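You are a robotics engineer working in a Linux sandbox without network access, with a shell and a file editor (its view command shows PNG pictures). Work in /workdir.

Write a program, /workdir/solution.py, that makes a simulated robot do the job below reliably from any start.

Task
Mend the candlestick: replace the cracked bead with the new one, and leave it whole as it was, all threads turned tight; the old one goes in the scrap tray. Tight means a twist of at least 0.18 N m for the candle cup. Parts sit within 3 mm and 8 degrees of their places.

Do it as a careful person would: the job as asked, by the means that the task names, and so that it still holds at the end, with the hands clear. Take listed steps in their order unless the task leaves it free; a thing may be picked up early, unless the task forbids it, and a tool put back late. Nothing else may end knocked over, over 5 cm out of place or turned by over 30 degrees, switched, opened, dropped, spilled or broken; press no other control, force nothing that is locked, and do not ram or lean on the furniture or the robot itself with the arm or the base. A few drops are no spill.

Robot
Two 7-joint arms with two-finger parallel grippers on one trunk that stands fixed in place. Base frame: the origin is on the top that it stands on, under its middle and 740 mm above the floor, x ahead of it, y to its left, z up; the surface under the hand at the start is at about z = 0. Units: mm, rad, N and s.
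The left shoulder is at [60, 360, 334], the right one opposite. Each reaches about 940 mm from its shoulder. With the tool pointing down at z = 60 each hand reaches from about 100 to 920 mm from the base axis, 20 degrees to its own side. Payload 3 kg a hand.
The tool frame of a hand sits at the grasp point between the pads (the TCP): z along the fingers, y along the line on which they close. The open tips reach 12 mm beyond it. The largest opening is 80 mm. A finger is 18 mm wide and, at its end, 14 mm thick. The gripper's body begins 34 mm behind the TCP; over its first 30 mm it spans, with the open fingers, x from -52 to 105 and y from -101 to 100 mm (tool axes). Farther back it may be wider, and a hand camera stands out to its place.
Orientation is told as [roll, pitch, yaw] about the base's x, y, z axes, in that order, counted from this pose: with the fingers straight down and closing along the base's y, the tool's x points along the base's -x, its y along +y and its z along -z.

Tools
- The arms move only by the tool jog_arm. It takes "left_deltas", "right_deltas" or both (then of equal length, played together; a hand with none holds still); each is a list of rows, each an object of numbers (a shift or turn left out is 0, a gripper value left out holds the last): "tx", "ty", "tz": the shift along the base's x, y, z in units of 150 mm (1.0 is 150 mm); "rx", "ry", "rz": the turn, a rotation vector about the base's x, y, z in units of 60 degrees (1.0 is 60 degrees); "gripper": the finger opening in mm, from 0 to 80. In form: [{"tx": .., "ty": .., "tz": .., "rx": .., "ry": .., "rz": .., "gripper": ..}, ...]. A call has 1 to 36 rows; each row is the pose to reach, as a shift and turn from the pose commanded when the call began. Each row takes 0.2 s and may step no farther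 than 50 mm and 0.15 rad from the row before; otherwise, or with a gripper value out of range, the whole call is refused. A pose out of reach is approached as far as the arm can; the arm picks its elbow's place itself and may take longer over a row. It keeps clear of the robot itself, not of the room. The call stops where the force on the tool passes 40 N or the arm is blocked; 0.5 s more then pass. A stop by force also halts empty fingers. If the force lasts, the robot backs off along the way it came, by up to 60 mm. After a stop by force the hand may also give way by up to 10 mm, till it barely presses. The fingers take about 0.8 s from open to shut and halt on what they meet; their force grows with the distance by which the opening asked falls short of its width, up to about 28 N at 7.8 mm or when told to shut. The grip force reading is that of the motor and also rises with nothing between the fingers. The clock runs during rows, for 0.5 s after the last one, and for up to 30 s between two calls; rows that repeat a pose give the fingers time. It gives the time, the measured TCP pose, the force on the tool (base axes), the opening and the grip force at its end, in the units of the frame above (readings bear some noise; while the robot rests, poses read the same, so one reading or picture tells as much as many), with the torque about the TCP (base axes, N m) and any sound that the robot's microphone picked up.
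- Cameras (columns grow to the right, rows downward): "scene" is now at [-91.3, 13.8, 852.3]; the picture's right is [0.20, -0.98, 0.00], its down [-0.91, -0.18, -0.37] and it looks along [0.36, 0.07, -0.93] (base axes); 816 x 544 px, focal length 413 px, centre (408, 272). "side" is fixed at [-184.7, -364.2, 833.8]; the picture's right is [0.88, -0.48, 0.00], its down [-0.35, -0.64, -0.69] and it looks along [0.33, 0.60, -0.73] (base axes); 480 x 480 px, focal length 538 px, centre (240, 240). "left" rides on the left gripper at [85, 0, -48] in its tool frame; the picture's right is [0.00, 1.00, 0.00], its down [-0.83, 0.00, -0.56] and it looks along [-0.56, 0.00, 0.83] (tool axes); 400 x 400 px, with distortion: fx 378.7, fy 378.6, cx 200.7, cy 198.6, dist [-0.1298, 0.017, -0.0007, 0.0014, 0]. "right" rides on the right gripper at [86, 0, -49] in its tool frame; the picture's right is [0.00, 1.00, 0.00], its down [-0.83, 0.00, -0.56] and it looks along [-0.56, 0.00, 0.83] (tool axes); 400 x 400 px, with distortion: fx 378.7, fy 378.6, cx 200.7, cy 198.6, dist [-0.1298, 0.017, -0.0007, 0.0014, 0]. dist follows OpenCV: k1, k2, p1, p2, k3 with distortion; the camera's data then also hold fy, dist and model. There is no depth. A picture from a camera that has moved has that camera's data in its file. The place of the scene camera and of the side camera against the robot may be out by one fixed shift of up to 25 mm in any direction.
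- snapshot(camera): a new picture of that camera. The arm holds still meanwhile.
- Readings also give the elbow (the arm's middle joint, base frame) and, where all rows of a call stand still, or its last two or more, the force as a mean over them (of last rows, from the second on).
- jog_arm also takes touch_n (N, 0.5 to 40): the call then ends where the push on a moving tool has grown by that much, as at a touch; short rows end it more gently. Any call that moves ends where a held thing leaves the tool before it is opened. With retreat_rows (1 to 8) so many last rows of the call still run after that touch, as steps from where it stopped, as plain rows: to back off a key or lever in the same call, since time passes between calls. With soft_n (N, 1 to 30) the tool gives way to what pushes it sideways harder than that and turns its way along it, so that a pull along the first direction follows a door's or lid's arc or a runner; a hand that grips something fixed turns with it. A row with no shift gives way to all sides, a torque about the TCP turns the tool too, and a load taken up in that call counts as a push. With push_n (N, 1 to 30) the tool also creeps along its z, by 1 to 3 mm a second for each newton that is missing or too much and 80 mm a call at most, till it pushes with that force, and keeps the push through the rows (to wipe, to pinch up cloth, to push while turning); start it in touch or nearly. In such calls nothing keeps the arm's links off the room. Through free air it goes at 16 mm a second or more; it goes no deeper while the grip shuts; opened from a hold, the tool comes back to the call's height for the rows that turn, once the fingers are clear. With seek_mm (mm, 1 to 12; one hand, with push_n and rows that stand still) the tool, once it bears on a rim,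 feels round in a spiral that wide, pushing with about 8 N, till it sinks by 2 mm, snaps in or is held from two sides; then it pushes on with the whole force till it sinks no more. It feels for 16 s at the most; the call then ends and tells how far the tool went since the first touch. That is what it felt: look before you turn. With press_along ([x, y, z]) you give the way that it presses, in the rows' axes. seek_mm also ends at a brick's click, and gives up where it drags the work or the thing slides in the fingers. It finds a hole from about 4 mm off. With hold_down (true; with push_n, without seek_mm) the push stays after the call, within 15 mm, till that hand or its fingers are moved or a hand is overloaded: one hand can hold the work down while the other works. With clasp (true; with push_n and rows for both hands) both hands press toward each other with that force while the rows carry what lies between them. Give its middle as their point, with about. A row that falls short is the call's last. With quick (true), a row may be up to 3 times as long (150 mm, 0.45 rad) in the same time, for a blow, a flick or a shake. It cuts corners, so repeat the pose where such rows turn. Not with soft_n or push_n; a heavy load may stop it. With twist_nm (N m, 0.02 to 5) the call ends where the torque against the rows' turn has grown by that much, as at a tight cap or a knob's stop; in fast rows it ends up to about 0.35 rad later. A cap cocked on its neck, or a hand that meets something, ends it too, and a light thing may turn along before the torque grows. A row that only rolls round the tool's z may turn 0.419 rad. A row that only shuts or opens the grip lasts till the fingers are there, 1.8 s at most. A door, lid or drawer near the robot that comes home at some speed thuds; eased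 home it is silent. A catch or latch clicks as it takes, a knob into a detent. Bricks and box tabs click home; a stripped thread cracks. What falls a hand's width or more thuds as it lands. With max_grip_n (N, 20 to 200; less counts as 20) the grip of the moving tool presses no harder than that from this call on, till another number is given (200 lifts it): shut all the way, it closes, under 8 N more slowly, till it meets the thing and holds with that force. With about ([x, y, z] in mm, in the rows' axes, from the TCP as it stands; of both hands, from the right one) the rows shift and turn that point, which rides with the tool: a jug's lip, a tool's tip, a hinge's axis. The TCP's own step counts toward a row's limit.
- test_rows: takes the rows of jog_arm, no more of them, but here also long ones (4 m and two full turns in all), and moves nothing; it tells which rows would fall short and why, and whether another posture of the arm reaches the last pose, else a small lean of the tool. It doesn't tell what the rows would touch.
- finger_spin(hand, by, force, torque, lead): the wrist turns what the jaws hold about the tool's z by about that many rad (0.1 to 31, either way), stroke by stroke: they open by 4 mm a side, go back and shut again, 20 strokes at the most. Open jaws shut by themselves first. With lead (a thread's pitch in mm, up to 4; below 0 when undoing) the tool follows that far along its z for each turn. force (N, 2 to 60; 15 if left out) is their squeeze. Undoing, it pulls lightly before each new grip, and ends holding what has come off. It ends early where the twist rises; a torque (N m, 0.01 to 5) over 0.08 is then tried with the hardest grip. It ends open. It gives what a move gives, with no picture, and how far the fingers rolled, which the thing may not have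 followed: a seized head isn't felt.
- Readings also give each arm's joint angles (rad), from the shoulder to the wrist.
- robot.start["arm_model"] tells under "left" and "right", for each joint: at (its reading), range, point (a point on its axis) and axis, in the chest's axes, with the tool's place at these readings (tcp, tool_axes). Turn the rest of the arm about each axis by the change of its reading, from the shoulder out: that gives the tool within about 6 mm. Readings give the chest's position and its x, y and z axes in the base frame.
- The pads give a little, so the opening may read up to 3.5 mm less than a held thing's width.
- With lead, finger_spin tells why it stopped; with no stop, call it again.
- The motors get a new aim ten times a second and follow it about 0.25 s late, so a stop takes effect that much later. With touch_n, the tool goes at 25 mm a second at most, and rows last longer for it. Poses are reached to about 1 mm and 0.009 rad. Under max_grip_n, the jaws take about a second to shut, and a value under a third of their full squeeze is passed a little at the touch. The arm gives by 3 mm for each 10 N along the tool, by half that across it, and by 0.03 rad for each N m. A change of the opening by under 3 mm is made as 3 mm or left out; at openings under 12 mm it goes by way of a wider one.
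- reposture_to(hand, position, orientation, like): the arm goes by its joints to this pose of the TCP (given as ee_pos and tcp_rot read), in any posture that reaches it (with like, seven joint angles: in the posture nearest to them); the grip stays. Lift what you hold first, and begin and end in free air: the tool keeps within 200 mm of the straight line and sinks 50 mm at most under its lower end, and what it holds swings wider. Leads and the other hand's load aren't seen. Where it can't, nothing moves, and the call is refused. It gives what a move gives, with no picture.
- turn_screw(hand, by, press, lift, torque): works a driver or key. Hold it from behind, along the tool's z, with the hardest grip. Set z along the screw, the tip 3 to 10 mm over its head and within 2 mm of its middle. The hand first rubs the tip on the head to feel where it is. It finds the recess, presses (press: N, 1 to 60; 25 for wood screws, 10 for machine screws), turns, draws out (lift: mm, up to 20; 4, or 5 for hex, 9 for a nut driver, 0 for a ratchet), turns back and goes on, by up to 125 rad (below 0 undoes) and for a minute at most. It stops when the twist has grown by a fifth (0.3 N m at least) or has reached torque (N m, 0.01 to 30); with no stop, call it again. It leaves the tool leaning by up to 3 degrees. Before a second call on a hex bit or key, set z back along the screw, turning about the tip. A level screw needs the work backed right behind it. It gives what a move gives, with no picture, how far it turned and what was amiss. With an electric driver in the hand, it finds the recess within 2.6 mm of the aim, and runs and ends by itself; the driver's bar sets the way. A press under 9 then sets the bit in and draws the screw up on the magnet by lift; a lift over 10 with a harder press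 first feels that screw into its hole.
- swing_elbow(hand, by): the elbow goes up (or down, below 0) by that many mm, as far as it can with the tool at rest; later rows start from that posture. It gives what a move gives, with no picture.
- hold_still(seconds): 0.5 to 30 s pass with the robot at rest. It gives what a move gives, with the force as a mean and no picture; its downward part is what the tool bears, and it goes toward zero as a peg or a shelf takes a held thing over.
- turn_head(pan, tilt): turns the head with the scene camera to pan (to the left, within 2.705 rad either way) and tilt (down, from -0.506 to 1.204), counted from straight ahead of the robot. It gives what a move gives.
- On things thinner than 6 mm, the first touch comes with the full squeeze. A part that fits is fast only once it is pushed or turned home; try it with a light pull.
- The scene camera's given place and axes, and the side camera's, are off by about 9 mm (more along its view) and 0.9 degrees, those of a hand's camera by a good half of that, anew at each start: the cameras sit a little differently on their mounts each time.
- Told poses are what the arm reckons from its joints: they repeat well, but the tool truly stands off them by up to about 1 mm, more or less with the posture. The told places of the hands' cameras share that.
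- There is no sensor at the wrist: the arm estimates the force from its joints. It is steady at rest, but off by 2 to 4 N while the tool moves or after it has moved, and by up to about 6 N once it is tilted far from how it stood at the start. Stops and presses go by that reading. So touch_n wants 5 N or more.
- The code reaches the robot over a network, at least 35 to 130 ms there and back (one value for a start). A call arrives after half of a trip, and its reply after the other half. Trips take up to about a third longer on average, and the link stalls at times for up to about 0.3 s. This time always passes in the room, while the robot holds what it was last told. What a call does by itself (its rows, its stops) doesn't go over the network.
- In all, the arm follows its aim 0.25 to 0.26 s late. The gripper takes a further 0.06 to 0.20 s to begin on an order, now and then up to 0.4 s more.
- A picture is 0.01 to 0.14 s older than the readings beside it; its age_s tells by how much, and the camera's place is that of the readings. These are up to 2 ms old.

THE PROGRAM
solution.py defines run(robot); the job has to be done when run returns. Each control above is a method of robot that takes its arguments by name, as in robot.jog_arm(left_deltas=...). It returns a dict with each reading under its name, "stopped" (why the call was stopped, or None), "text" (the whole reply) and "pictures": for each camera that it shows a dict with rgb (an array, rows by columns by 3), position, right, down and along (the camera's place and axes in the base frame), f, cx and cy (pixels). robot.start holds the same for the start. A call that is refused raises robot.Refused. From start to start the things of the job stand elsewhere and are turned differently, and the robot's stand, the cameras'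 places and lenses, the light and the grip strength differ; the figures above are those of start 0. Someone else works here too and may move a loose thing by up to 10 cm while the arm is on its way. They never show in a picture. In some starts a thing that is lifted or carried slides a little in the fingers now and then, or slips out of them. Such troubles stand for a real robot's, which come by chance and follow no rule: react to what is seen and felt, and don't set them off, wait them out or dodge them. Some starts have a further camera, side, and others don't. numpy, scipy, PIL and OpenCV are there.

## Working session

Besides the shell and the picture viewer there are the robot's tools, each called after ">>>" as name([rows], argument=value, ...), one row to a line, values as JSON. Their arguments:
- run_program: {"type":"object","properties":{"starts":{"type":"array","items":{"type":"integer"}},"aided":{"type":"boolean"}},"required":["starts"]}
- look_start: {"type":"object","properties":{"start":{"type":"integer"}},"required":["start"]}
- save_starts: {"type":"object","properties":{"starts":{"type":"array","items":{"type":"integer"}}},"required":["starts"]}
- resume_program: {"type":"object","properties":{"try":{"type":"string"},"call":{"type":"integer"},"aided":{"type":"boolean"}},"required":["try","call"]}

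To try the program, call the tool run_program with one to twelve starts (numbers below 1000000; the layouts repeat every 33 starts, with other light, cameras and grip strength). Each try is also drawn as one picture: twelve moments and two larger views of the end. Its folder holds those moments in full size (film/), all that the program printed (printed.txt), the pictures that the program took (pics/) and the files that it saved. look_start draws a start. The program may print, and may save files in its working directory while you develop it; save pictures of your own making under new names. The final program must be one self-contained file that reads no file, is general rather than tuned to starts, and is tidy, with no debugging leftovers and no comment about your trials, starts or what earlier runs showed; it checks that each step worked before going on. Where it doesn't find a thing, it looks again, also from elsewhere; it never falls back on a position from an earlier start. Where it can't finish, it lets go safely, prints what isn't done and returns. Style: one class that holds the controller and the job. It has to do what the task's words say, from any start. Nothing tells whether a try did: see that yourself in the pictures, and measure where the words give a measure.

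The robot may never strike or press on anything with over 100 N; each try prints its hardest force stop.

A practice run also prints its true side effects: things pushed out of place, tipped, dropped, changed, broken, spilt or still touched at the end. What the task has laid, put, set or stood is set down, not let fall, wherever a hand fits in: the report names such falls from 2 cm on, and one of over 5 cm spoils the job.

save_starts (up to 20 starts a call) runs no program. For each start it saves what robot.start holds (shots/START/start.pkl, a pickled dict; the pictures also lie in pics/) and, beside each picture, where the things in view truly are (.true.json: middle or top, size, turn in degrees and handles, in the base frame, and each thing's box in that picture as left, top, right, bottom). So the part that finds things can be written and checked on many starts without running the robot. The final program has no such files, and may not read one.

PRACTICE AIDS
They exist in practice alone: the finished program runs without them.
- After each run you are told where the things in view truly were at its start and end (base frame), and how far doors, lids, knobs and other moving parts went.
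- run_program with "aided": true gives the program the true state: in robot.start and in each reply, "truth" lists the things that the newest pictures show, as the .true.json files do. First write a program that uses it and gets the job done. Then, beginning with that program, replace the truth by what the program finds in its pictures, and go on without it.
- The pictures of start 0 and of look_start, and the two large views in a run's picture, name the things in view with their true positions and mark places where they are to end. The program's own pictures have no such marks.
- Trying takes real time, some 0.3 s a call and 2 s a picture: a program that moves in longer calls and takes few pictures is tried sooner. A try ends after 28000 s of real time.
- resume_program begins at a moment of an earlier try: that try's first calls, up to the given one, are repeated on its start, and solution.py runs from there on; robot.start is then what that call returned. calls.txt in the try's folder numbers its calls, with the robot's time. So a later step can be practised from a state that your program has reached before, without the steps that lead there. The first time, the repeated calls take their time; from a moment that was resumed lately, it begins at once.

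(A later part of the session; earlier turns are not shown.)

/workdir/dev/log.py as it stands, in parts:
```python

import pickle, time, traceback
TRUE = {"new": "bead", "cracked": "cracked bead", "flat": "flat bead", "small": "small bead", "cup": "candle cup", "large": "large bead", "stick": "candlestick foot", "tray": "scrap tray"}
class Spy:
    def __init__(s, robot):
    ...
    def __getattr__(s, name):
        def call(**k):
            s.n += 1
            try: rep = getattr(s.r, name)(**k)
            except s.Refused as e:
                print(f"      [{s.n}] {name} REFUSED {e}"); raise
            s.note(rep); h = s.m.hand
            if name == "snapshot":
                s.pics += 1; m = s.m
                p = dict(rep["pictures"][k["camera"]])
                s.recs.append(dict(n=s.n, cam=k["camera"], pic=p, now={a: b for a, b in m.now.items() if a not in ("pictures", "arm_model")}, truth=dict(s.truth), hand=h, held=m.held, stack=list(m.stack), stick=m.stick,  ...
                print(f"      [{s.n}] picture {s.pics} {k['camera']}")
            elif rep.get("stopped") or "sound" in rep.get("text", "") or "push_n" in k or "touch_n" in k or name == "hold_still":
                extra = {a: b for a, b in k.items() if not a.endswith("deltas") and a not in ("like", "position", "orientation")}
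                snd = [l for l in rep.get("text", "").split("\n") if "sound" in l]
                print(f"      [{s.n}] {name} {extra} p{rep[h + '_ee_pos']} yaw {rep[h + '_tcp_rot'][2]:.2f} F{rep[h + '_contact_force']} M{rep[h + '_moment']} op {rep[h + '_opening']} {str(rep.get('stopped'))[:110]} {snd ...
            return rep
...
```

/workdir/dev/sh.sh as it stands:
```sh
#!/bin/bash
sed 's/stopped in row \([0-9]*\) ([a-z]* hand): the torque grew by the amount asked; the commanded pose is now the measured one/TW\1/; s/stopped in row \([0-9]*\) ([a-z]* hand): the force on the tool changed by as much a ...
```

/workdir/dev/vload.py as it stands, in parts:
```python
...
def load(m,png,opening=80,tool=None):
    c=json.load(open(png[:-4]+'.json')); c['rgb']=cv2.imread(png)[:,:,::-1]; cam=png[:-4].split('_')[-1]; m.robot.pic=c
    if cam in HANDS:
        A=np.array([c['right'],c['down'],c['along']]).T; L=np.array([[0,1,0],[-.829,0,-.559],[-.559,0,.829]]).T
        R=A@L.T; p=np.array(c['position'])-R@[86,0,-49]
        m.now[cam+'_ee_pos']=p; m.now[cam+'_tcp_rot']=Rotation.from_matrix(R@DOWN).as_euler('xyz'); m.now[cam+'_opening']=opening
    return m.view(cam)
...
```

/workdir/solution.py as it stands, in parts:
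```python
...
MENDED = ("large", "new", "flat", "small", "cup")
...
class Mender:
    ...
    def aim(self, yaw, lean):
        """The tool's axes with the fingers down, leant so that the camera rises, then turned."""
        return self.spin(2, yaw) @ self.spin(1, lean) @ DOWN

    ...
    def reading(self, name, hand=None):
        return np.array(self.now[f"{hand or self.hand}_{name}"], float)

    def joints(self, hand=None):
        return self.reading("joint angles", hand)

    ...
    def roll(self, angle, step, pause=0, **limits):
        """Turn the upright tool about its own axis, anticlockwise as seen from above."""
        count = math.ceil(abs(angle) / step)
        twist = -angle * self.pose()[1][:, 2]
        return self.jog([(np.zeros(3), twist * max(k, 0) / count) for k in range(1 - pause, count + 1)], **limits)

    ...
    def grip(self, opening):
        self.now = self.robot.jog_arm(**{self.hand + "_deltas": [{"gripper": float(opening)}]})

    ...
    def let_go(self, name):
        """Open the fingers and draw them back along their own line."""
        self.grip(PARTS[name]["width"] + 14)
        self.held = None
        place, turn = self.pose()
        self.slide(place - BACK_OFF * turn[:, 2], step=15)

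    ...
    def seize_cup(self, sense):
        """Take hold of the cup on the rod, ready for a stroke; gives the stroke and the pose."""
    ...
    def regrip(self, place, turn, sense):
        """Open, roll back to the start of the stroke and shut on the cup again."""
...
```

```bash
cd /workdir && ls runs | tail -5 && ls runs/016_start0 && bash dev/sh.sh 016_start0 200 | grep -n -E "^\[[0-9]+\] t=|push_n|hold_still" | sed -n '1,200p' | cut -c1-260 | awk 'NR<=22 || NR>40' | head -80
```

```text
015_start22
015_start7
016_start0
016_start22
016_start5
calls.txt
data.pkl
film
film.png
pics
printed.txt
solution.py
1:[0] t=0 cpu=0 survey () right
2:[0] t=0 cpu=0 stand_by () right
4:[2] t=3 cpu=1 stand_by () left
13:[5] t=6 cpu=2 stand_by () left
15:[6] t=9 cpu=2 calibrate () right
30:[15] t=23 cpu=5 unscrew () right
37:[21] {'push_n': 11} p[264.9,124.7,180.0] yaw 2.88 F[1.6,-5.3,12.6] M[-0.18,0.2,0.16] op 29.7 None  foot [265,124,81] y-122 t0 cup [265,124,173] y58 t0
38:[29] {'push_n': 11} p[264.9,125.2,179.7] yaw 2.88 F[-2.5,-3.3,9.6] M[-0.28,0.16,0.08] op 29.7 None  foot [265,124,81] y-121 t0 cup [265,124,174] y-122 t0
39:[37] {'push_n': 11} p[266.1,124.8,180.7] yaw 2.88 F[4.6,-3.4,11.6] M[-0.14,0.39,0.12] op 29.7 None  foot [265,125,81] y-121 t0 cup [265,125,174] y58 t0
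40:[45] {'push_n': 11} p[266.0,125.0,181.1] yaw 2.87 F[0.3,-3.3,11.0] M[-0.15,0.19,0.12] op 29.7 None  foot [266,125,81] y-121 t0 cup [266,125,175] y-123 t0
41:[53] {'push_n': 11} p[266.8,125.5,182.2] yaw 2.88 F[2.9,-3.0,9.8] M[-0.05,0.16,0.11] op 29.7 None  foot [266,125,81] y-120 t0 cup [266,125,175] y58 t0
42:[61] {'push_n': 11} p[266.5,125.0,182.7] yaw 2.88 F[4.3,-2.9,11.1] M[-0.08,-0.02,0.13] op 29.7 None  foot [266,125,81] y-120 t0 cup [265,125,176] y-122 t0
43:[67] {'push_n': 11} p[266.4,125.3,182.1] yaw 2.88 F[3.5,-1.5,11.6] M[-0.04,0.06,0.03] op 29.7 None  foot [266,125,81] y-120 t0 cup [265,125,176] y58 t0
44:[67] t=104 cpu=5 comes_off () right
48:[71] t=109 cpu=6 park () right
60:[80] t=120 cpu=6 take_bead (small) right
67:[88] t=132 cpu=7 park () right
79:[98] t=146 cpu=11 take_bead (flat) right
86:[106] t=165 cpu=12 park () right
100:[119] t=181 cpu=14 take_bead (cracked) right
107:[126] t=197 cpu=14 scrap () right
111:[129] t=201 cpu=15 scrap () right
250:[305] hold_still {'seconds': 0.6} p[264.9,126.9,182.4] yaw 2.44 F[-3.0,-3.4,11.6] M[0.09,0.17,0.16] op 29.8 None 
251:[307] hold_still {'seconds': 0.6} p[264.8,126.6,182.3] yaw 2.44 F[0.2,0.3,-0.5] M[0.06,0.19,0.13] op 45.8 None 
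252:[315] {'push_n': 11,'twist_nm': 0.15} p[264.7,126.6,182.6] yaw 2.27 F[0.6,-1.7,-1.4] M[0.26,0.02,0.12] op 29.5 TW6  foot [265,126,81] y-120 t0 cup [265,126,174] y-19 t0
253:[321] {'push_n': 11} p[265.1,126.4,182.5] yaw 2.43 F[-0.3,-5.2,10.7] M[0.09,0.4,0.12] op 29.5 None  foot [265,126,81] y-120 t0 cup [265,126,174] y-44 t0
254:[322] hold_still {'seconds': 0.6} p[265.2,126.5,182.5] yaw 2.43 F[-0.4,-5.3,10.7] M[0.11,0.37,0.13] op 29.5 None 
255:[324] hold_still {'seconds': 0.6} p[265.1,126.4,182.4] yaw 2.43 F[0.2,-1.2,-1.6] M[0.21,0.24,0.14] op 45.4 None 
256:[332] {'push_n': 11,'twist_nm': 0.15} p[265.4,126.7,181.9] yaw -0.26 F[-1.6,0.3,10.3] M[-0.31,0.17,0.07] op 29.4 None  foot [266,126,81] y-121 t0 cup [266,126,173] y136 t0
257:[340] {'push_n': 11,'twist_nm': 0.15} p[265.7,128.1,181.7] yaw 0.02 F[2.6,-0.3,-0.2] M[0.13,0.37,0.21] op 29.5 stopped in row 16 (right hand): the torque grew by the amount asked; the commanded pose i
258:[348] {'push_n': 11} p[266.9,126.6,181.4] yaw 2.43 F[2.6,-1.0,10.2] M[-0.32,0.29,0.43] op 29.5 None  foot [268,125,81] y-117 t0 cup [268,125,173] y-32 t0
259:[349] hold_still {'seconds': 0.6} p[266.8,126.6,181.4] yaw 2.43 F[2.5,-2.1,10.7] M[-0.39,0.32,0.32] op 29.5 None 
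260:[351] hold_still {'seconds': 0.6} p[266.9,126.4,181.4] yaw 2.43 F[-0.3,0.8,-1.5] M[-0.23,0.19,0.14] op 46.5 None 
261:[359] {'push_n': 11,'twist_nm': 0.15} p[265.3,127.2,182.5] yaw 2.87 F[1.1,-0.2,-1.4] M[-0.01,0.15,0.27] op 29.5 TW5  foot [268,126,81] y-111 t0 cup [268,126,173] y-26 t0
262:[364] {'push_n': 11} p[265.5,127.3,181.3] yaw 2.43 F[2.2,0.7,8.4] M[-0.21,0.33,0.3] op 29.4 None  foot [267,126,81] y-115 t0 cup [267,126,173] y-34 t0
263:[365] hold_still {'seconds': 0.6} p[265.5,127.3,181.3] yaw 2.43 F[2.1,0.6,8.6] M[-0.21,0.31,0.27] op 29.4 None 
264:[367] hold_still {'seconds': 0.6} p[265.4,127.3,181.3] yaw 2.43 F[1.5,1.0,-1.9] M[-0.11,0.25,0.15] op 46.4 None 
265:[373] {'push_n': 11,'twist_nm': 0.15} p[265.4,125.9,182.4] yaw 2.88 F[1.1,-0.6,-0.4] M[-0.02,0.27,0.17] op 29.7 TW5  foot [267,125,81] y-110 t0 cup [267,125,173] y-28 t0
266:[381] {'push_n': 11} p[266.2,126.1,181.3] yaw 2.44 F[0.5,-4.7,12.3] M[-0.13,0.19,0.41] op 29.4 None  foot [266,126,81] y-115 t0 cup [266,126,173] y-34 t0
267:[382] hold_still {'seconds': 0.6} p[266.1,126.0,181.3] yaw 2.43 F[-0.1,-4.6,12.6] M[-0.12,0.2,0.31] op 29.4 None 
268:[384] hold_still {'seconds': 0.6} p[266.0,125.8,181.2] yaw 2.43 F[0.2,0.5,-0.6] M[-0.02,0.2,0.22] op 46.4 None 
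269:[392] {'push_n': 11,'twist_nm': 0.15} p[265.4,125.9,182.8] yaw 2.88 F[1.1,-2.2,-0.9] M[-0.02,0.27,0.22] op 29.8 TW5  foot [266,125,81] y-112 t0 cup [266,125,173] y-31 t0
270:[400] {'push_n': 11} p[266.2,127.1,181.4] yaw 2.44 F[1.4,-1.8,8.9] M[-0.09,0.24,0.52] op 29.5 None  foot [265,128,81] y-118 t0 cup [265,128,173] y-37 t0
271:[401] hold_still {'seconds': 0.6} p[266.2,127.1,181.4] yaw 2.44 F[1.1,-1.7,9.0] M[-0.07,0.23,0.39] op 29.5 None 
272:[403] hold_still {'seconds': 0.6} p[266.1,127.1,181.4] yaw 2.44 F[0.4,-0.3,-2.0] M[0.0,0.12,0.22] op 45.6 None 
273:[411] {'push_n': 11,'twist_nm': 0.15} p[265.2,127.5,182.3] yaw 2.88 F[-0.2,-0.9,-1.5] M[0.0,0.02,0.19] op 29.8 TW5  foot [266,127,81] y-113 t0 cup [266,127,173] y-33 t0
274:[419] {'push_n': 11} p[266.0,126.8,181.4] yaw 2.49 F[1.1,2.1,-1.4] M[-0.02,0.07,0.22] op 29.5 stopped in row 9 (right hand): the force on the tool passed its limit at 40 N (the readings are from after
275:[420] hold_still {'seconds': 0.6} p[266.0,126.8,181.4] yaw 2.49 F[1.5,1.7,-1.7] M[-0.03,0.07,0.17] op 29.5 None 
276:[422] hold_still {'seconds': 0.6} p[266.0,126.8,181.3] yaw 2.49 F[0.8,1.1,-1.8] M[0.01,0.08,0.18] op 45.4 None 
277:[427] {'push_n': 11,'twist_nm': 0.15} p[266.5,126.3,182.2] yaw 2.88 F[1.5,-0.3,-1.2] M[-0.12,0.27,0.14] op 29.7 TW5  foot [266,126,81] y-108 t0 cup [266,126,173] y-28 t0
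278:[434] {'push_n': 11} p[266.4,126.6,181.3] yaw 2.44 F[2.0,-2.6,10.9] M[-0.08,0.37,0.41] op 29.5 None  foot [265,127,81] y-115 t0 cup [265,127,173] y-36 t0
279:[435] hold_still {'seconds': 0.6} p[266.4,126.6,181.3] yaw 2.44 F[1.9,-2.4,10.9] M[-0.06,0.35,0.36] op 29.5 None 
280:[437] hold_still {'seconds': 0.6} p[266.4,126.6,181.3] yaw 2.44 F[1.0,0.0,-1.3] M[0.04,0.31,0.2] op 45.4 None 
282:[439] t=575 cpu=28 tighten () right
289:[450] {'push_n': 11,'twist_nm': 0.15} p[265.1,129.7,179.6] yaw -2.97 F[2.9,0.9,-0.5] M[-0.14,0.48,0.24] op 29.5 TW5  foot [265,129,81] y-116 t0 cup [265,129,173] y-37 t0
290:[458] {'push_n': 11} p[264.6,129.2,178.6] yaw 2.96 F[1.7,-1.0,8.3] M[0.02,0.18,0.53] op 29.7 None  foot [266,129,81] y-125 t0 cup [266,129,173] y-46 t0
291:[459] hold_still {'seconds': 0.6} p[264.6,129.2,178.6] yaw 2.96 F[1.6,-0.9,8.3] M[0.0,0.23,0.41] op 29.7 None 
292:[461] hold_still {'seconds': 0.6} p[264.5,129.1,178.6] yaw 2.96 F[1.9,0.7,-1.1] M[-0.02,0.23,0.21] op 45.8 None 
293:[469] {'push_n': 11,'twist_nm': 0.15} p[263.8,128.3,179.1] yaw -2.88 F[0.1,-0.5,0.5] M[0.24,0.14,0.27] op 29.5 TW5  foot [266,128,81] y-124 t0 cup [266,128,173] y-45 t0
294:[477] {'push_n': 11} p[264.3,129.4,178.6] yaw 2.96 F[0.7,2.7,8.1] M[0.01,-0.09,0.23] op 29.5 None  foot [268,128,81] y-136 t0 cup [268,128,173] y-58 t0
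295:[478] hold_still {'seconds': 0.6} p[264.3,129.4,178.6] yaw 2.96 F[0.7,3.0,7.6] M[0.02,-0.09,0.17] op 29.5 None 
296:[480] hold_still {'seconds': 0.6} p[264.2,129.4,178.5] yaw 2.96 F[-0.4,1.5,-2.4] M[-0.02,-0.04,0.09] op 45.6 None 
297:[488] {'push_n': 11,'twist_nm': 0.15} p[263.8,130.9,179.0] yaw -2.97 F[-0.6,1.6,-2.0] M[-0.01,0.25,0.27] op 29.7 TW5  foot [267,131,81] y-140 t0 cup [267,131,173] y-62 t0
298:[496] {'push_n': 11} p[265.5,129.0,177.8] yaw 2.96 F[3.9,1.5,10.6] M[-0.31,0.29,0.39] op 29.5 None  foot [271,128,81] y-151 t0 cup [271,128,173] y-73 t0
299:[497] hold_still {'seconds': 0.6} p[265.5,129.0,177.7] yaw 2.96 F[3.6,0.2,11.6] M[-0.28,0.32,0.31] op 29.5 None 
300:[499] hold_still {'seconds': 0.6} p[265.5,128.9,177.7] yaw 2.95 F[1.4,0.7,-0.2] M[-0.12,0.32,0.16] op 45.4 None 
301:[504] {'push_n': 11,'twist_nm': 0.15} p[265.1,129.9,179.0] yaw -3.08 F[-1.1,1.2,-2.1] M[-0.09,-0.04,0.22] op 29.5 TW6  foot [273,130,81] y-158 t0 cup [273,130,173] y-80 t0
302:[509] {'push_n': 11} p[266.3,130.5,179.0] yaw 2.96 F[2.3,0.5,11.2] M[0.1,0.0,0.27] op 29.1 None  foot [278,128,81] y-171 t0 cup [278,128,173] y-93 t0
303:[510] hold_still {'seconds': 0.6} p[266.3,130.5,179.0] yaw 2.96 F[2.2,1.6,10.7] M[0.04,-0.05,0.26] op 29.1 None 
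304:[512] hold_still {'seconds': 0.6} p[266.2,130.5,179.0] yaw 2.96 F[0.3,-0.5,-1.1] M[0.09,0.16,0.06] op 46.0 None 
307:[521] t=666 cpu=29 tighten () right
320:[530] {'push_n': 11,'twist_nm': 0.15} p[273.9,133.2,179.6] yaw -2.82 F[-0.1,1.2,-1.0] M[0.21,0.06,0.1] op 29.8 TW6  foot [275,133,81] y173 t0 cup [275,133,173] y-110 t0
321:[538] {'push_n': 11} p[274.8,132.4,178.6] yaw -3.06 F[0.3,1.1,8.9] M[-0.28,-0.09,0.34] op 29.8 None  foot [275,132,81] y161 t0 cup [275,132,173] y-122 t0
322:[539] hold_still {'seconds': 0.6} p[274.8,132.4,178.5] yaw -3.06 F[0.2,1.3,8.9] M[-0.3,-0.06,0.21] op 29.8 None 
323:[541] hold_still {'seconds': 0.6} p[274.7,132.4,178.5] yaw -3.06 F[-0.1,1.5,-0.9] M[-0.21,0.0,0.05] op 45.8 None 
324:[549] {'push_n': 11,'twist_nm': 0.15} p[273.6,131.7,179.4] yaw -2.63 F[-0.5,-0.9,-0.2] M[-0.06,0.21,0.16] op 29.5 TW5  foot [275,132,81] y162 t0 cup [275,132,173] y-121 t0
325:[557] {'push_n': 11} p[275.4,133.0,177.5] yaw -3.06 F[2.0,3.1,8.5] M[-0.07,0.1,0.39] op 29.5 None  foot [276,133,81] y148 t0 cup [276,133,173] y-135 t0
326:[558] hold_still {'seconds': 0.6} p[275.4,132.9,177.5] yaw -3.07 F[2.0,2.9,8.5] M[-0.07,0.13,0.32] op 29.5 None 
327:[560] hold_still {'seconds': 0.6} p[275.4,132.9,177.5] yaw -3.07 F[1.2,0.7,-1.1] M[-0.02,0.06,0.25] op 45.6 None 
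328:[566] {'push_n': 11,'twist_nm': 0.15} p[274.3,131.2,179.6] yaw -2.63 F[1.8,-0.6,-1.1] M[-0.1,0.2,0.15] op 29.8 TW5  foot [277,132,81] y149 t0 cup [277,132,173] y-134 t0
```

```bash
cd /workdir && sed -n '325,345p' runs/016_start0/calls.txt | cut -c1-200; python3 - <<'E'
import pickle
r=pickle.load(open('/workdir/runs/016_start0/data.pkl','rb'))
for k,v in r[-1]['truth'].items(): print(v)
print([ (x['n'],x['cam']) for x in r])
print(r[-1]['mount'], r[-1]['cast'])
E
```

```text
325 448.9 s jog_arm
326 450.0 s jog_arm
327 453.8 s jog_arm
328 455.4 s jog_arm
329 457.6 s jog_arm
330 458.3 s jog_arm
331 459.1 s jog_arm
332 459.9 s jog_arm
333 460.6 s jog_arm
334 462.1 s jog_arm
335 465.9 s jog_arm
336 466.9 s jog_arm
337 469.0 s jog_arm
338 469.8 s jog_arm
339 470.6 s jog_arm
340 471.3 s jog_arm
341 472.1 s jog_arm
342 473.3 s jog_arm
343 475.6 s jog_arm
344 476.8 s hold_still
345 478.2 s jog_arm
{'name': 'candlestick foot', 'centre': [291.0, 142.0, 81.0], 'size': [103.0, 103.0, 162.0], 'yaw': 16.0, 'tilt': 0, 'foot_top_z': [0.0, 162.0]}
{'name': 'large bead', 'centre': [291.0, 142.0, 51.0], 'size': [46.0, 46.0, 42.0], 'yaw': 15.0, 'tilt': 0, 'foot_top_z': [30.0, 72.0]}
{'name': 'bead', 'centre': [291.0, 142.0, 90.0], 'size': [40.0, 40.0, 36.0], 'yaw': -64.0, 'tilt': 0, 'foot_top_z': [72.0, 108.0]}
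{'name': 'flat bead', 'centre': [291.0, 142.0, 117.0], 'size': [44.0, 44.0, 19.0], 'yaw': 163.0, 'tilt': 0, 'foot_top_z': [108.0, 127.0]}
{'name': 'small bead', 'centre': [291.0, 142.0, 140.0], 'size': [34.0, 34.0, 26.0], 'yaw': 115.0, 'tilt': 0, 'foot_top_z': [127.0, 153.0]}
{'name': 'candle cup', 'centre': [291.0, 142.0, 173.0], 'size': [36.0, 36.0, 40.0], 'yaw': 91.0, 'tilt': 0, 'foot_top_z': [153.0, 193.0]}
{'name': 'cracked bead', 'centre': [172.0, -122.0, 22.0], 'size': [40.0, 40.0, 36.0], 'yaw': 105.0, 'tilt': 0, 'foot_top_z': [4.0, 40.0]}
{'name': 'scrap tray', 'centre': [172.0, -121.0, 12.0], 'size': [120.0, 100.0, 24.0], 'yaw': 148.0, 'tilt': 0, 'foot_top_z': [0.0, 24.0]}
{'name': 'candlestick leaflet', 'centre': [471.0, 207.0, 133.0], 'size': [420.0, 193.0, 265.0], 'yaw': -96.0, 'tilt': 0, 'foot_top_z': [0.0, 265.0]}
[(5, 'scene'), (8, 'right'), (10, 'right'), (12, 'right'), (15, 'right'), (17, 'right'), (70, 'right'), (74, 'right'), (80, 'right'), (83, 'right'), (92, 'right'), (98, 'right'), (101, 'right'), (113, 'right'), (119, 'right'), (122, 'right'), (129, 'right'), (131, 'right'), (137, 'right'), (144, 'right'), (147, 'right'), (160, 'right'), (170, 'right'), (173, 'right'), (183, 'right'), (193, 'right'), (196, 'right'), (207, 'right'), (217, 'right'), (227, 'right'), (237, 'right'), (240, 'right'), (248, 'right'), (255, 'right'), (264, 'right'), (267, 'right'), (441, 'right'), (523, 'right'), (525, 'right'), (626, 'right'), (628, 'right'), (669, 'right')]
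{'right': array([-7.47692802e-01,  4.06321230e+00, -5.40480931e+00,  1.93050556e-03,
        6.18845751e-03, -1.24275393e-02]), 'left': array([0., 0., 0., 0., 0., 0.]), 'scene': array([  1.7029882 , -13.05892657,   5.0807077 ,   0.        ,
         0.        ,   0.        ])} {'scene': array([ 0.02902763, -0.04561448]), 'right': array([0.02717517, 0.00220925])}
```

```bash
cd /workdir && grep -n -E "^(43[5-9]|44[0-2]) " runs/016_start0/calls.txt; sed -n '255,335p' runs/016_start0/calls.txt | awk '{printf "%s:%s:%s  ", $1,$2,substr($4,1,4)}'; echo; bash dev/sh.sh 016_start0 200 | sed -n '205,236p'
```

```text
435:435 577.5 s reposture_to
436:436 577.6 s snapshot
437:437 578.8 s jog_arm
438:438 579.5 s jog_arm
439:439 582.5 s jog_arm
440:440 583.3 s jog_arm
441:441 584.1 s jog_arm
442:442 584.8 s jog_arm
255:354.2:jog_  256:356.1:jog_  257:357.1:jog_  258:358.7:jog_  259:358.7:snap  260:361.8:repo  261:364.5:repo  262:364.5:snap  263:365.7:jog_  264:366.5:jog_  265:369.5:jog_  266:370.6:jog_  267:374.4:jog_  268:375.8:jog_  269:377.9:jog_  270:379.0:jog_  271:379.8:jog_  272:380.6:jog_  273:381.3:jog_  274:382.5:jog_  275:386.2:jog_  276:388.1:jog_  277:390.2:jog_  278:391.0:jog_  279:391.8:jog_  280:392.5:jog_  281:393.3:jog_  282:394.8:jog_  283:398.9:jog_  284:400.3:jog_  285:402.6:jog_  286:403.4:jog_  287:404.1:jog_  288:404.9:jog_  289:405.6:jog_  290:406.8:jog_  291:410.6:jog_  292:411.6:jog_  293:413.6:jog_  294:414.3:jog_  295:415.1:jog_  296:415.9:jog_  297:416.6:jog_  298:418.1:jog_  299:420.5:jog_  300:421.6:hold  301:423.2:jog_  302:424.4:hold  303:425.1:jog_  304:426.1:jog_  305:426.9:jog_  306:427.6:jog_  307:428.4:jog_  308:429.2:jog_  309:430.9:jog_  310:433.0:jog_  311:434.1:jog_  312:435.1:jog_  313:435.9:jog_  314:436.6:jog_  315:437.8:jog_  316:440.2:jog_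  317:441.3:hold  318:442.9:jog_  319:444.1:hold  320:444.8:jog_  321:445.8:jog_  322:446.6:jog_  323:447.3:jog_  324:448.1:jog_  325:448.9:jog_  326:450.0:jog_  327:453.8:jog_  328:455.4:jog_  329:457.6:jog_  330:458.3:jog_  331:459.1:jog_  332:459.9:jog_  333:460.6:jog_  334:462.1:jog_  335:465.9:jog_  
stick [265.26,126.7,0.0] top [265.48,126.03,117.5] true [266,125,81] y-120 t0 [266,125,118] y29 t0
[233] {'touch_n': 6} p[266.3,123.4,170.9] yaw -1.31 F[-0.3,4.8,-0.8] M[-0.4,0.11,0.33] op 32.2 None 
[234] {'touch_n': 10} p[266.4,123.3,144.9] yaw -1.32 F[-0.7,4.0,-1.2] M[-0.22,0.04,0.16] op 32.2 None 
[237] picture 31 right
fit [-0.31,-0.22,0.0,0.0,-0.01,-0.11,-0.0,0.0,0.43,-0.54,-0.06,-0.03] support [1.0,0.75,0.0,0.97,0.94,0.38]
stick [264.95,126.48,0.0] top [264.89,126.45,140.0] true [266,125,81] y-120 t0 [266,125,140] y-19 t0
[237] t=329 cpu=26 pick (cup) right
entered row 37 q [1.18,0.16,-0.13,2.66,0.07,0.32,0.22] p [273.4,-1.9,86.2] t=334
[240] picture 32 right
locate cup ([270.13,-5.01,20.0],0.00,0.56) true [274,-3,20] y42 t0
fit [4.0,3.09,0.0,0.0] support [0.97]
loose cup ([274.13,-1.92,20.0],[0.0,-0.0,1.0]) true [274,-3,20] y42 t0
[242] {'touch_n': 10} p[273.7,-1.5,25.9] yaw 0.76 F[1.0,0.6,-0.9] M[-0.06,0.27,0.26] op 48.3 None 
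seized (cup,[0.13,0.0,6.0],[0.0,-0.0,-1.0]) op 29.5 grip 28.3 true [274,-3,20] y42 t0 foot [266,125,81] y-120 t0
[245] t=341 cpu=26 thread () right
entered row 0 q [1.18,0.16,-0.07,2.24,0.02,0.74,1.1] p [297.2,126.7,198.1] t=344
[248] picture 33 right
fit [0.84,0.06,-0.67,-0.0,0.0] support [0.84]
held True (cup,[0.97,0.06,5.33],[-0.0,-0.0,-1.0]) world [296.22,126.77,192.78] tilt 0.4 true [297,126,192] y-1 t0
fit [0.39,-1.1,-0.0,0.0,-0.11,-0.03,0.2,0.21,0.51,-0.33,0.26,0.33] support [1.0,0.93,1.0,1.0,0.88,0.71]
stick [265.34,125.38,-0.0] top [265.6,125.7,140.0] true [266,125,81] y-120 t0 [266,125,140] y-19 t0
Trouble: can't get over the rod.
[253] t=349 cpu=27 thread () right
entered row 0 q [1.17,0.16,-0.06,2.24,0.02,0.74,1.1] p [297.8,125.5,197.3] t=350
[255] picture 34 right
fit [0.17,-0.3,0.14,-0.0,0.0] support [0.8]
held True (cup,[1.13,-0.24,5.46],[-0.0,-0.0,-1.0]) world [296.65,125.26,191.84] tilt 0.3 true [297,125,191] y-1 t0
fit [-0.13,-0.32,-0.0,-0.0,0.05,0.02,0.27,0.25,0.57,-0.26,0.28,0.44] support [1.0,0.96,1.0,1.0,0.87,0.76]
stick [265.22,125.06,-0.0] top [265.5,125.5,140.0] true [266,125,81] y-120 t0 [266,125,140] y-19 t0
[261] {'touch_n': 6} p[266.0,125.5,181.9] yaw 0.01 F[0.9,-0.4,1.3] M[0.25,0.34,0.12] op 29.5 None 
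[264] picture 35 right
fit [0.28,0.83,-0.0,3.3,-0.29,-0.07,0.07,0.17,0.46,-0.33,0.11,0.26,-0.16,-0.23] support [1.0,0.96,1.0,1.0,1.0,0.98]
```

```bash
cd /workdir && mkdir -p exp && cat > exp/e1.py <<'E'

def prepare(m):
    def go():
        m.stick = np.array([265.6, 125.8, 0.0]); m.stack = list(MENDED); m.overview = {}; m.hand = "right"
        s = m.robot
        def rel():
            return (s.truth["candle cup"]["yaw"] - s.truth["candlestick foot"]["yaw"] + 180) % 360 - 180
        place = np.array([265.6, 125.8, 179.5])
        turn = m.aim(2.88, 0.0)
        m.regrip(place, turn, -1)
        print("rel", rel())
        m.roll(-2.35, 0.3, 3, push_n=11)
        print("rel", rel())
        for k in range(14):
            m.roll(-0.06, 0.03, 1, push_n=11)
            a = m.reading("moment")[2]
            print(f"STEP rel {rel()} foot {s.truth['candlestick foot']['yaw']} M {a}")
        m.grip(46); print("open M", m.reading("moment")[2], rel())
        for push in (11, 11, 14, 14, 17, 17, 20, 20, 24, 24):
            m.regrip(place, turn, -1)
            b = m.reading("moment")[2]; f0 = s.truth['candlestick foot']['yaw']
            m.roll(-0.35, 0.06, 4, push_n=push)
            a = m.reading("moment")[2]; f1 = s.truth['candlestick foot']['yaw']
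            m.grip(46)
            print(f"FIRM push {push} rel {rel()} foot {f1 - f0} before {b} end {a} open {m.reading('moment')[2]}")
    m.run = go
E
cat src/*.py dev/log.py exp/e1.py > solution.py
```

```text
(no output)
```

>>> resume_program(try="016_start0", call=327, aided=true)

```text
start 0: the program ran to its end; ended at 455 s after 4 calls; force stops 1, the hardest at 50 N; side effects: cs cup is still touched; picture: runs/017_start0/film.png
truly, at the start (base frame, mm): candlestick foot middle [265.0, 124.0, 81.0], turned -122.0 degrees; large bead middle [265.0, 124.0, 51.0], turned -122.0 degrees; bead middle [84.0, 128.0, 18.0], turned 9.0 degrees; flat bead middle [265.0, 124.0, 117.0], turned -122.0 degrees; small bead middle [265.0, 124.0, 140.0], turned -122.0 degrees; candle cup middle [265.0, 124.0, 173.0], turned -122.0 degrees; cracked bead middle [265.0, 124.0, 90.0], turned -122.0 degrees; scrap tray top [172.0, -121.0, 4.0], turned 148.0 degrees; candlestick leaflet middle [471.0, 207.0, 133.0], turned -96.0 degrees
truly, at the end (base frame, mm): candlestick foot middle [267.0, 137.0, 81.0], turned -115.0 degrees; large bead middle [267.0, 137.0, 51.0], turned -115.0 degrees; bead middle [267.0, 137.0, 90.0], turned 166.0 degrees; flat bead middle [267.0, 137.0, 118.0], turned 34.0 degrees; small bead middle [267.0, 136.0, 140.0], turned -14.0 degrees; candle cup middle [266.0, 136.0, 175.0], turned -5.0 degrees; cracked bead middle [172.0, -122.0, 22.0], turned 105.0 degrees; scrap tray top [172.0, -121.0, 4.0], turned 148.0 degrees; candlestick leaflet middle [471.0, 207.0, 133.0], turned -96.0 degrees; scrap tray middle [172.0, -121.0, 12.0], turned 148.0 degrees
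      [4] jog_arm {} p[265.4, 127.7, 186.0] yaw 2.88 F[1.5, 1.1, -0.3] M[0.18, 0.24, 0.26] op 46.8 stopped in row 1 (right hand): the force on the tool passed its limit at 50 N (the readings are from after the 
Traceback (most recent call last):
  File "solution.py", line 1259, in run
    m.run()
    ~~~~~^^
  File "solution.py", line 1272, in go
    m.regrip(place, turn, -1)
    ~~~~~~~~^^^^^^^^^^^^^^^^^
  File "solution.py", line 1080, in regrip
    self.check(self.settle(place, turn), "can't get back to the cup")
    ~~~~~~~~~~^^^^^^^^^^^^^^^^^^^^^^^^^^^^^^^^^^^^^^^^^^^^^^^^^^^^^^^
  File "solution.py", line 403, in check
    raise RuntimeError(trouble)
RuntimeError: can't get back to the cup
END t 455.1 calls 4 pics 0 {'new': '[267, 137, 90] y166 t1', 'cracked': '[172, -122, 22] y105 t0', 'flat': '[267, 137, 118] y34 t1', 'small': '[267, 136, 140] y-14 t1', 'cup': '[266, 136, 175] y-5 t1', 'large': '[267, 137, 51] y-115 t1', 'stick': '[267, 137, 81] y-115 t1', 'tray': '[172, -121, 12] y148 t0'}
```

```bash
cd /workdir && cat runs/017_start0/calls.txt | tail -8; ls runs/017_start0/film runs/017_start0/pics | head -40
```

```text
324 442.8 s jog_arm
325 443.6 s jog_arm
326 445.3 s jog_arm
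327 449.8 s jog_arm
328 451.2 s jog_arm
329 453.4 s jog_arm
330 454.2 s jog_arm
331 455.1 s jog_arm
runs/017_start0/film:
00_0s.png
01_23s.png
02_48s.png
03_70s.png
04_93s.png
05_118s.png
06_155s.png
07_196s.png
08_245s.png
09_304s.png
10_375s.png
11_455s.pngls: cannot access 'runs/017_start0/pics': No such file or directory
```

View /workdir/runs/017_start0/film.png

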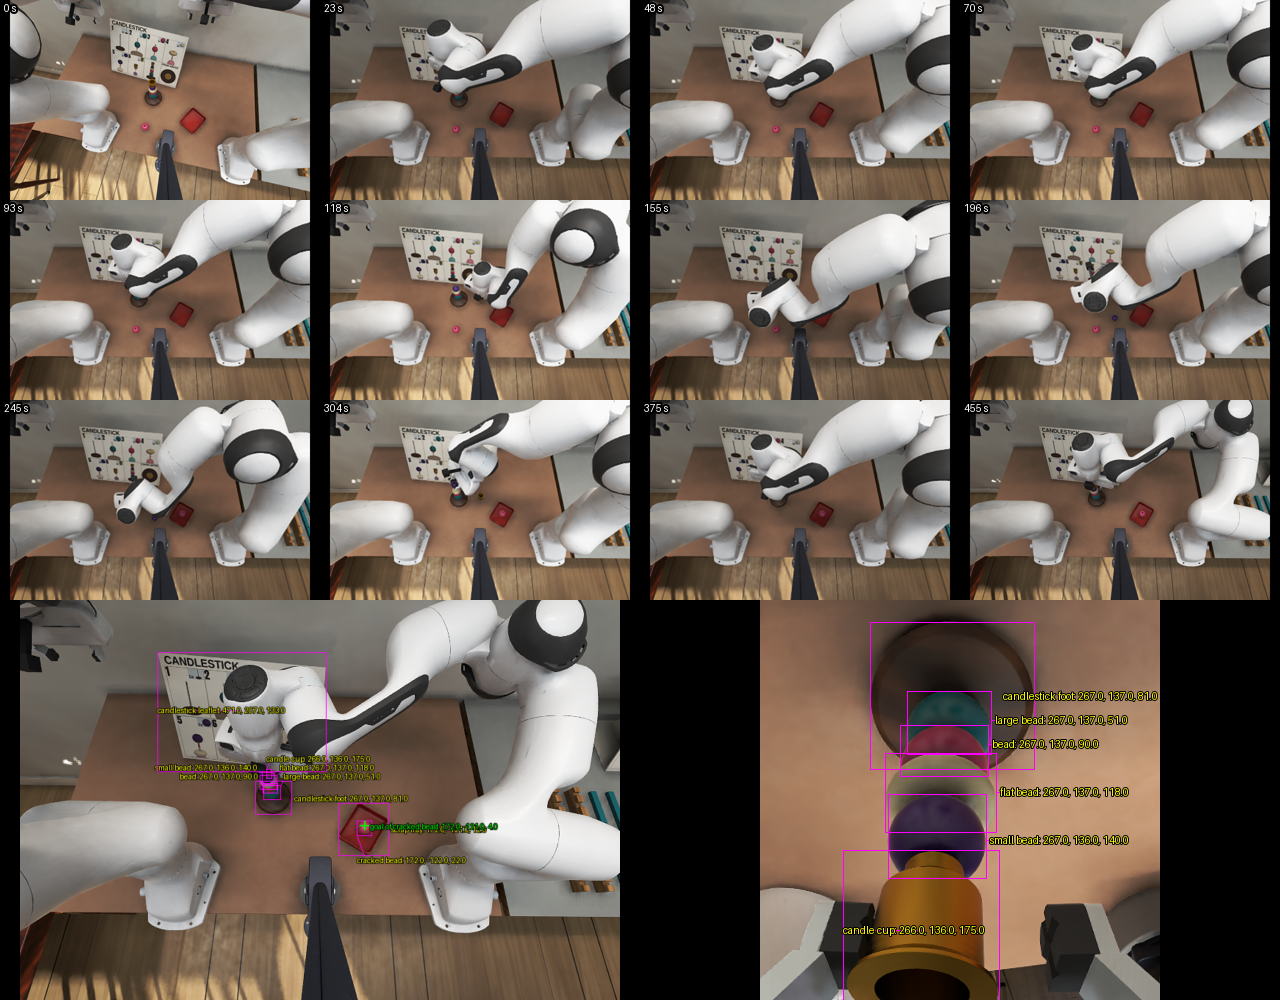

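```bash
cd /workdir && python3 - <<'E'
s=open('dev/log.py').read()
s=s.replace('''            elif rep.get("stopped") or''','''            elif VERBOSE or rep.get("stopped") or''')
s=s.replace('''op {rep[h + '_opening']} {str(rep.get('stopped'))[:110]}''','''op {rep[h + '_opening']} {rep[h + '_joint angles'] if VERBOSE or 'push_n' in k or rep.get('stopped') else ''} {str(rep.get('stopped'))[:110]}''')
s=s.replace('import pickle, time, traceback\n','import pickle, time, traceback\nVERBOSE = False\n')
open('dev/log.py','w').write(s)
E
cat > exp/e2.py <<'E'

VERBOSE = True
def prepare(m):
    def go():
        m.stick = np.array([265.6, 125.8, 0.0]); m.stack = list(MENDED); m.overview = {}; m.hand = "right"
        print(m.joints(), m.limits)
        place = np.array([265.6, 125.8, 179.5])
        turn = m.aim(2.88, 0.0)
        try: m.regrip(place, turn, -1)
        finally: print(m.now["text"])
    m.run = go
E
cat src/*.py dev/log.py exp/e2.py > solution.py; python3 - <<'E'
import pickle
r=pickle.load(open('/workdir/runs/016_start0/data.pkl','rb'))
for x in r[-8:]: print(x['n'], x['now']['right_joint angles'], x['now']['right_tcp_rot'])
E
```

```text
264 [1.187, 0.058, -0.017, 2.25, -0.005, 0.84, 1.166] [-0.007, -0.004, 0.007]
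267 [1.038, 0.058, 0.133, 2.257, -0.012, 0.826, -1.7] [-0.004, 0.002, 2.879]
441 [0.489, 0.075, 0.688, 2.257, -0.066, 0.826, -2.187] [-0.002, 0.004, -2.876]
523 [0.415, 0.087, 0.764, 2.246, -0.08, 0.836, -2.433] [0.002, -0.002, -2.618]
525 [0.414, 0.115, 0.754, 2.22, -0.105, 0.843, -2.428] [0.002, -0.004, -2.622]
626 [0.44, 0.108, 0.728, 2.225, -0.094, 0.838, -2.438] [-0.002, 0.0, -2.618]
628 [0.442, 0.154, 0.716, 2.176, -0.131, 0.855, -2.428] [0.0, -0.002, -2.618]
669 [0.527, 0.152, 0.63, 2.185, -0.129, 0.834, -1.974] [0.0, 0.007, -3.07]
```

>>> resume_program(try="016_start0", call=327, aided=true)

```text
start 0: the program ran to its end; ended at 455 s after 4 calls; force stops 1, the hardest at 50 N; side effects: cs cup is still touched; picture: runs/018_start0/film.png
truly, at the start (base frame, mm): candlestick foot middle [265.0, 124.0, 81.0], turned -122.0 degrees; large bead middle [265.0, 124.0, 51.0], turned -122.0 degrees; bead middle [84.0, 128.0, 18.0], turned 9.0 degrees; flat bead middle [265.0, 124.0, 117.0], turned -122.0 degrees; small bead middle [265.0, 124.0, 140.0], turned -122.0 degrees; candle cup middle [265.0, 124.0, 173.0], turned -122.0 degrees; cracked bead middle [265.0, 124.0, 90.0], turned -122.0 degrees; scrap tray top [172.0, -121.0, 4.0], turned 148.0 degrees; candlestick leaflet middle [471.0, 207.0, 133.0], turned -96.0 degrees
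truly, at the end (base frame, mm): candlestick foot middle [267.0, 137.0, 81.0], turned -115.0 degrees; large bead middle [267.0, 137.0, 51.0], turned -115.0 degrees; bead middle [267.0, 137.0, 90.0], turned 166.0 degrees; flat bead middle [267.0, 137.0, 118.0], turned 34.0 degrees; small bead middle [267.0, 136.0, 140.0], turned -14.0 degrees; candle cup middle [266.0, 136.0, 175.0], turned -5.0 degrees; cracked bead middle [172.0, -122.0, 22.0], turned 105.0 degrees; scrap tray top [172.0, -121.0, 4.0], turned 148.0 degrees; candlestick leaflet middle [471.0, 207.0, 133.0], turned -96.0 degrees; scrap tray middle [172.0, -121.0, 12.0], turned 148.0 degrees
186.2] yaw -0.03 F[1.0, 2.8, 0.9] M[-0.19, 0.12, 0.1] op 46.0 [-0.176, 0.915, 1.466, 2.194, -1.044, 1.14, 1.887] None 
      [2] jog_arm {} p[262.9, 127.2, 187.0] yaw 2.88 F[1.0, -4.4, 15.9] M[0.51, 0.11, 0.04] op 45.8 [-0.197, 1.255, 1.593, 2.183, -1.306, 1.41, -0.911] None 
      [3] jog_arm {} p[264.8, 126.9, 186.6] yaw 2.88 F[-1.1, -4.7, 30.7] M[0.75, -0.04, 0.11] op 45.6 [-0.209, 1.258, 1.592, 2.192, -1.312, 1.393, -0.913] None 
      [4] jog_arm {} p[265.4, 127.7, 186.0] yaw 2.88 F[1.5, 1.1, -0.3] M[0.18, 0.24, 0.26] op 46.8 [-0.211, 1.251, 1.588, 2.194, -1.311, 1.379, -0.916] stopped in row 1 (right hand): the force on the tool passed its limit at 50 N (the readings are from after the 
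clock: 455.1
left_ee_pos: [410.1, 489.9, 379.8]
left_tcp_rot: [0.0, 0.002, 0.0]
left_contact_force: [0.9, 1.0, 0.1]
left_moment: [-0.31, 0.25, -0.04]
left_opening: 80.0
left_grip_force: 0.2
left_joint angles: [0.005, -0.607, -0.309, 2.499, -0.185, 1.232, -0.188]
left_elbow: [-55.0, 386.1, 637.9]
right_ee_pos: [265.4, 127.7, 186.0]
right_tcp_rot: [-0.023, -0.003, 2.88]
right_contact_force: [1.5, 1.1, -0.3]
right_moment: [0.18, 0.24, 0.26]
right_opening: 46.8
right_grip_force: 0.7
right_joint angles: [-0.211, 1.251, 1.588, 2.194, -1.311, 1.379, -0.916]
right_elbow: [370.3, -342.2, 435.2]
right joints allow a turn about the tool's z of: [3.491, -2.618]
chest position: [-0.1, -0.1, 334.0]
chest axes: [[1.0, 0.0, 0.0], [0.0, 1.0, 0.0], [0.0, 0.0, 1.0]]
head pan, tilt: [0.0, 1.199]
stops so far: 1, the hardest at 50 N
stopped in row 1 (right hand): the force on the tool passed its limit at 50 N (the readings are from after the stop); the commanded pose is now the measured one
Traceback (most recent call last):
  File "solution.py", line 1260, in run
    m.run()
    ~~~~~^^
  File "solution.py", line 1272, in go
    try: m.regrip(place, turn, -1)
         ~~~~~~~~^^^^^^^^^^^^^^^^^
  File "solution.py", line 1080, in regrip
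    self.check(self.settle(place, turn), "can't get back to the cup")
    ~~~~~~~~~~^^^^^^^^^^^^^^^^^^^^^^^^^^^^^^^^^^^^^^^^^^^^^^^^^^^^^^^
  File "solution.py", line 403, in check
    raise RuntimeError(trouble)
RuntimeError: can't get back to the cup
END t 455.1 calls 4 pics 0 {'new': '[267, 137, 90] y166 t1', 'cracked': '[172, -122, 22] y105 t0', 'flat': '[267, 137, 118] y34 t1', 'small': '[267, 136, 140] y-14 t1', 'cup': '[266, 136, 175] y-5 t1', 'large': '[267, 137, 51] y-115 t1', 'stick': '[267, 137, 81] y-115 t1', 'tray': '[172, -121, 12] y148 t0'}
```

```bash
cd /workdir && cat > exp/e1.py <<'E'

def prepare(m):
    def go():
        m.stick = np.array([265.6, 125.8, 0.0]); m.stack = list(MENDED); m.overview = {}; m.hand = "right"
        m.mount["right"] = np.array([-0.748, 4.063, -5.405, 0.00193, 0.00619, -0.01243]); m.cast["right"] = np.array([0.027, 0.002])
        m.leaflet = (471, 207, math.radians(-96))
        s = m.robot
        def rel():
            return (s.truth["candle cup"]["yaw"] - s.truth["candlestick foot"]["yaw"] + 180) % 360 - 180
        span, place, turn = m.seize_cup(-1)
        for k in range(6):
            if k:
                m.regrip(place, turn, -1); print("   q after regrip", m.joints())
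            m.roll(-span, 0.3, 3, push_n=11)
            print("rel", rel())
        m.regrip(place, turn, -1)
        for k in range(16):
            m.roll(-0.06, 0.03, 1, push_n=11)
            a = m.reading("moment")[2]
            print(f"STEP rel {rel()} foot {s.truth['candlestick foot']['yaw']} M {a}")
        m.grip(46); print("open M", m.reading("moment")[2], rel())
        for push, step in ((11, .06), (11, .06), (11, .2), (11, .2), (14, .06), (14, .2), (17, .06), (17, .2), (20, .06), (20, .2), (8, .06), (8, .2)):
            m.let_go("cup")
            span, place, turn = m.seize_cup(-1)
            b = m.reading("moment")[2]; f0 = s.truth['candlestick foot']['yaw']
            m.roll(-0.4, step, 5, push_n=push)
            a = m.reading("moment")[2]; f1 = s.truth['candlestick foot']['yaw']; F = m.reading("contact_force")[2]
            m.grip(46)
            print(f"FIRM push {push} {step} F {F} rel {rel()} foot {f1 - f0} before {b} end {a} open {m.reading('moment')[2]}")
    m.run = go
E
cat src/*.py dev/log.py exp/e1.py > solution.py
```

```text
(no output)
```

>>> resume_program(try="016_start0", call=259, aided=true)

```text
start 0: the program ran to its end; ended at 659 s after 231 calls; force stops 0; side effects: none; picture: runs/019_start0/film.png
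truly, at the start (base frame, mm): candlestick foot middle [265.0, 124.0, 81.0], turned -122.0 degrees; large bead middle [265.0, 124.0, 51.0], turned -122.0 degrees; bead middle [84.0, 128.0, 18.0], turned 9.0 degrees; flat bead middle [265.0, 124.0, 117.0], turned -122.0 degrees; small bead middle [265.0, 124.0, 140.0], turned -122.0 degrees; candle cup middle [265.0, 124.0, 173.0], turned -122.0 degrees; cracked bead middle [265.0, 124.0, 90.0], turned -122.0 degrees; scrap tray top [172.0, -121.0, 4.0], turned 148.0 degrees; candlestick leaflet middle [471.0, 207.0, 133.0], turned -96.0 degrees
truly, at the end (base frame, mm): candlestick foot middle [270.0, 152.0, 81.0], turned 89.0 degrees; large bead middle [270.0, 152.0, 51.0], turned 88.0 degrees; bead middle [269.0, 151.0, 90.0], turned 9.0 degrees; flat bead middle [269.0, 152.0, 117.0], turned -124.0 degrees; small bead middle [269.0, 152.0, 140.0], turned -174.0 degrees; candle cup middle [270.0, 152.0, 173.0], turned 151.0 degrees; cracked bead middle [172.0, -122.0, 22.0], turned 105.0 degrees; scrap tray top [172.0, -121.0, 4.0], turned 148.0 degrees; candlestick leaflet middle [471.0, 207.0, 133.0], turned -96.0 degrees; scrap tray middle [172.0, -121.0, 12.0], turned 148.0 degrees
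 t0 foot [269, 146, 81] y142 t0
      [204] jog_arm {'push_n': 20} p[268.5, 149.4, 176.8] yaw 2.75 F[0.7, -0.3, 13.7] M[-0.14, -0.04, 0.47] op 29.7 [1.098, 0.223, 0.084, 2.22, -0.03, 0.689, -1.546] None  foot [269, 149, 81] y130 t0 cup [269, 149, 173] y-167 t0
FIRM push 20 0.2 F 13.7 rel 63.0 foot -12.0 before 0.09 end 0.47 open 0.13
   entered row 12 q [1.05, 0.11, 0.13, 2.19, -0.02, 0.84, -1.94] p [268.1, 146.0, 238.8] t=631
      [209] picture 12 right
      fit [0.34, 3.21, 0.0, 0.76, 0.1, 0.05, 0.09, -0.4, -0.26, -0.32, -0.28, -0.38, 0.24, 0.09] support [0.72, 0.96, 1.0, 1.0, 1.0, 0.96]
   stick [268.2, 149.5, 0.0] top [268.44, 149.58, 173.76] true [269, 149, 81] y130 t0 [269, 149, 173] y-167 t0
      [212] jog_arm {'touch_n': 10} p[268.3, 150.0, 180.0] yaw 3.14 F[1.0, 0.8, -1.8] M[0.04, 0.29, 0.26] op 49.6  None 
   seized (cup, [0.17, 0.0, 6.44], [-0.0, 0.0, -1.0]) op 29.7 grip 28.0 true [269, 150, 173] y-167 t0 foot [269, 149, 81] y130 t0
      [218] jog_arm {'push_n': 8} p[269.1, 151.5, 179.7] yaw 2.74 F[2.0, -2.0, 5.8] M[0.18, 0.23, 0.37] op 29.8 [1.077, 0.227, 0.106, 2.203, -0.031, 0.712, -1.538] None  foot [270, 151, 81] y110 t0 cup [270, 151, 173] y172 t0
FIRM push 8 0.06 F 5.8 rel 62.0 foot -20.0 before 0.08 end 0.37 open 0.18
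   entered row 12 q [1.03, 0.12, 0.16, 2.17, -0.02, 0.85, -1.94] p [268.4, 149.8, 238.8] t=648
      [223] picture 13 right
      fit [0.34, 2.24, 0.0, 0.89, 0.14, 0.07, -0.02, -0.41, -0.25, -0.34, -0.36, -0.34, 0.4, 0.03] support [0.72, 0.88, 1.0, 1.0, 0.96, 0.99]
   stick [268.54, 151.74, 0.0] top [268.94, 151.77, 173.89] true [270, 151, 81] y110 t0 [270, 151, 173] y172 t0
      [226] jog_arm {'touch_n': 10} p[269.1, 152.3, 179.8] yaw -3.14 F[1.3, 0.2, -1.0] M[0.16, 0.43, 0.16] op 49.8  None 
   seized (cup, [-0.06, -0.0, 5.81], [0.0, -0.0, -1.0]) op 29.5 grip 28.0 true [270, 151, 173] y172 t0 foot [270, 151, 81] y110 t0
      [230] jog_arm {'push_n': 8} p[269.2, 152.4, 179.0] yaw 2.75 F[1.3, -0.4, 4.9] M[-0.13, 0.19, 0.06] op 29.5 [1.131, 0.229, 0.052, 2.204, -0.023, 0.705, -1.55] None  foot [270, 152, 81] y89 t0 cup [270, 152, 173] y151 t0
FIRM push 8 0.2 F 4.9 rel 62.0 foot -21.0 before 0.1 end 0.06 open -0.04
END t 659.1 calls 231 pics 13 {'new': '[269, 151, 90] y9 t0', 'cracked': '[172, -122, 22] y105 t0', 'flat': '[269, 152, 117] y-124 t0', 'small': '[269, 152, 140] y-174 t0', 'cup': '[270, 152, 173] y151 t0', 'large': '[270, 152, 51] y88 t0', 'stick': '[270, 152, 81] y89 t0', 'tray': '[172, -121, 12] y148 t0'}
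```

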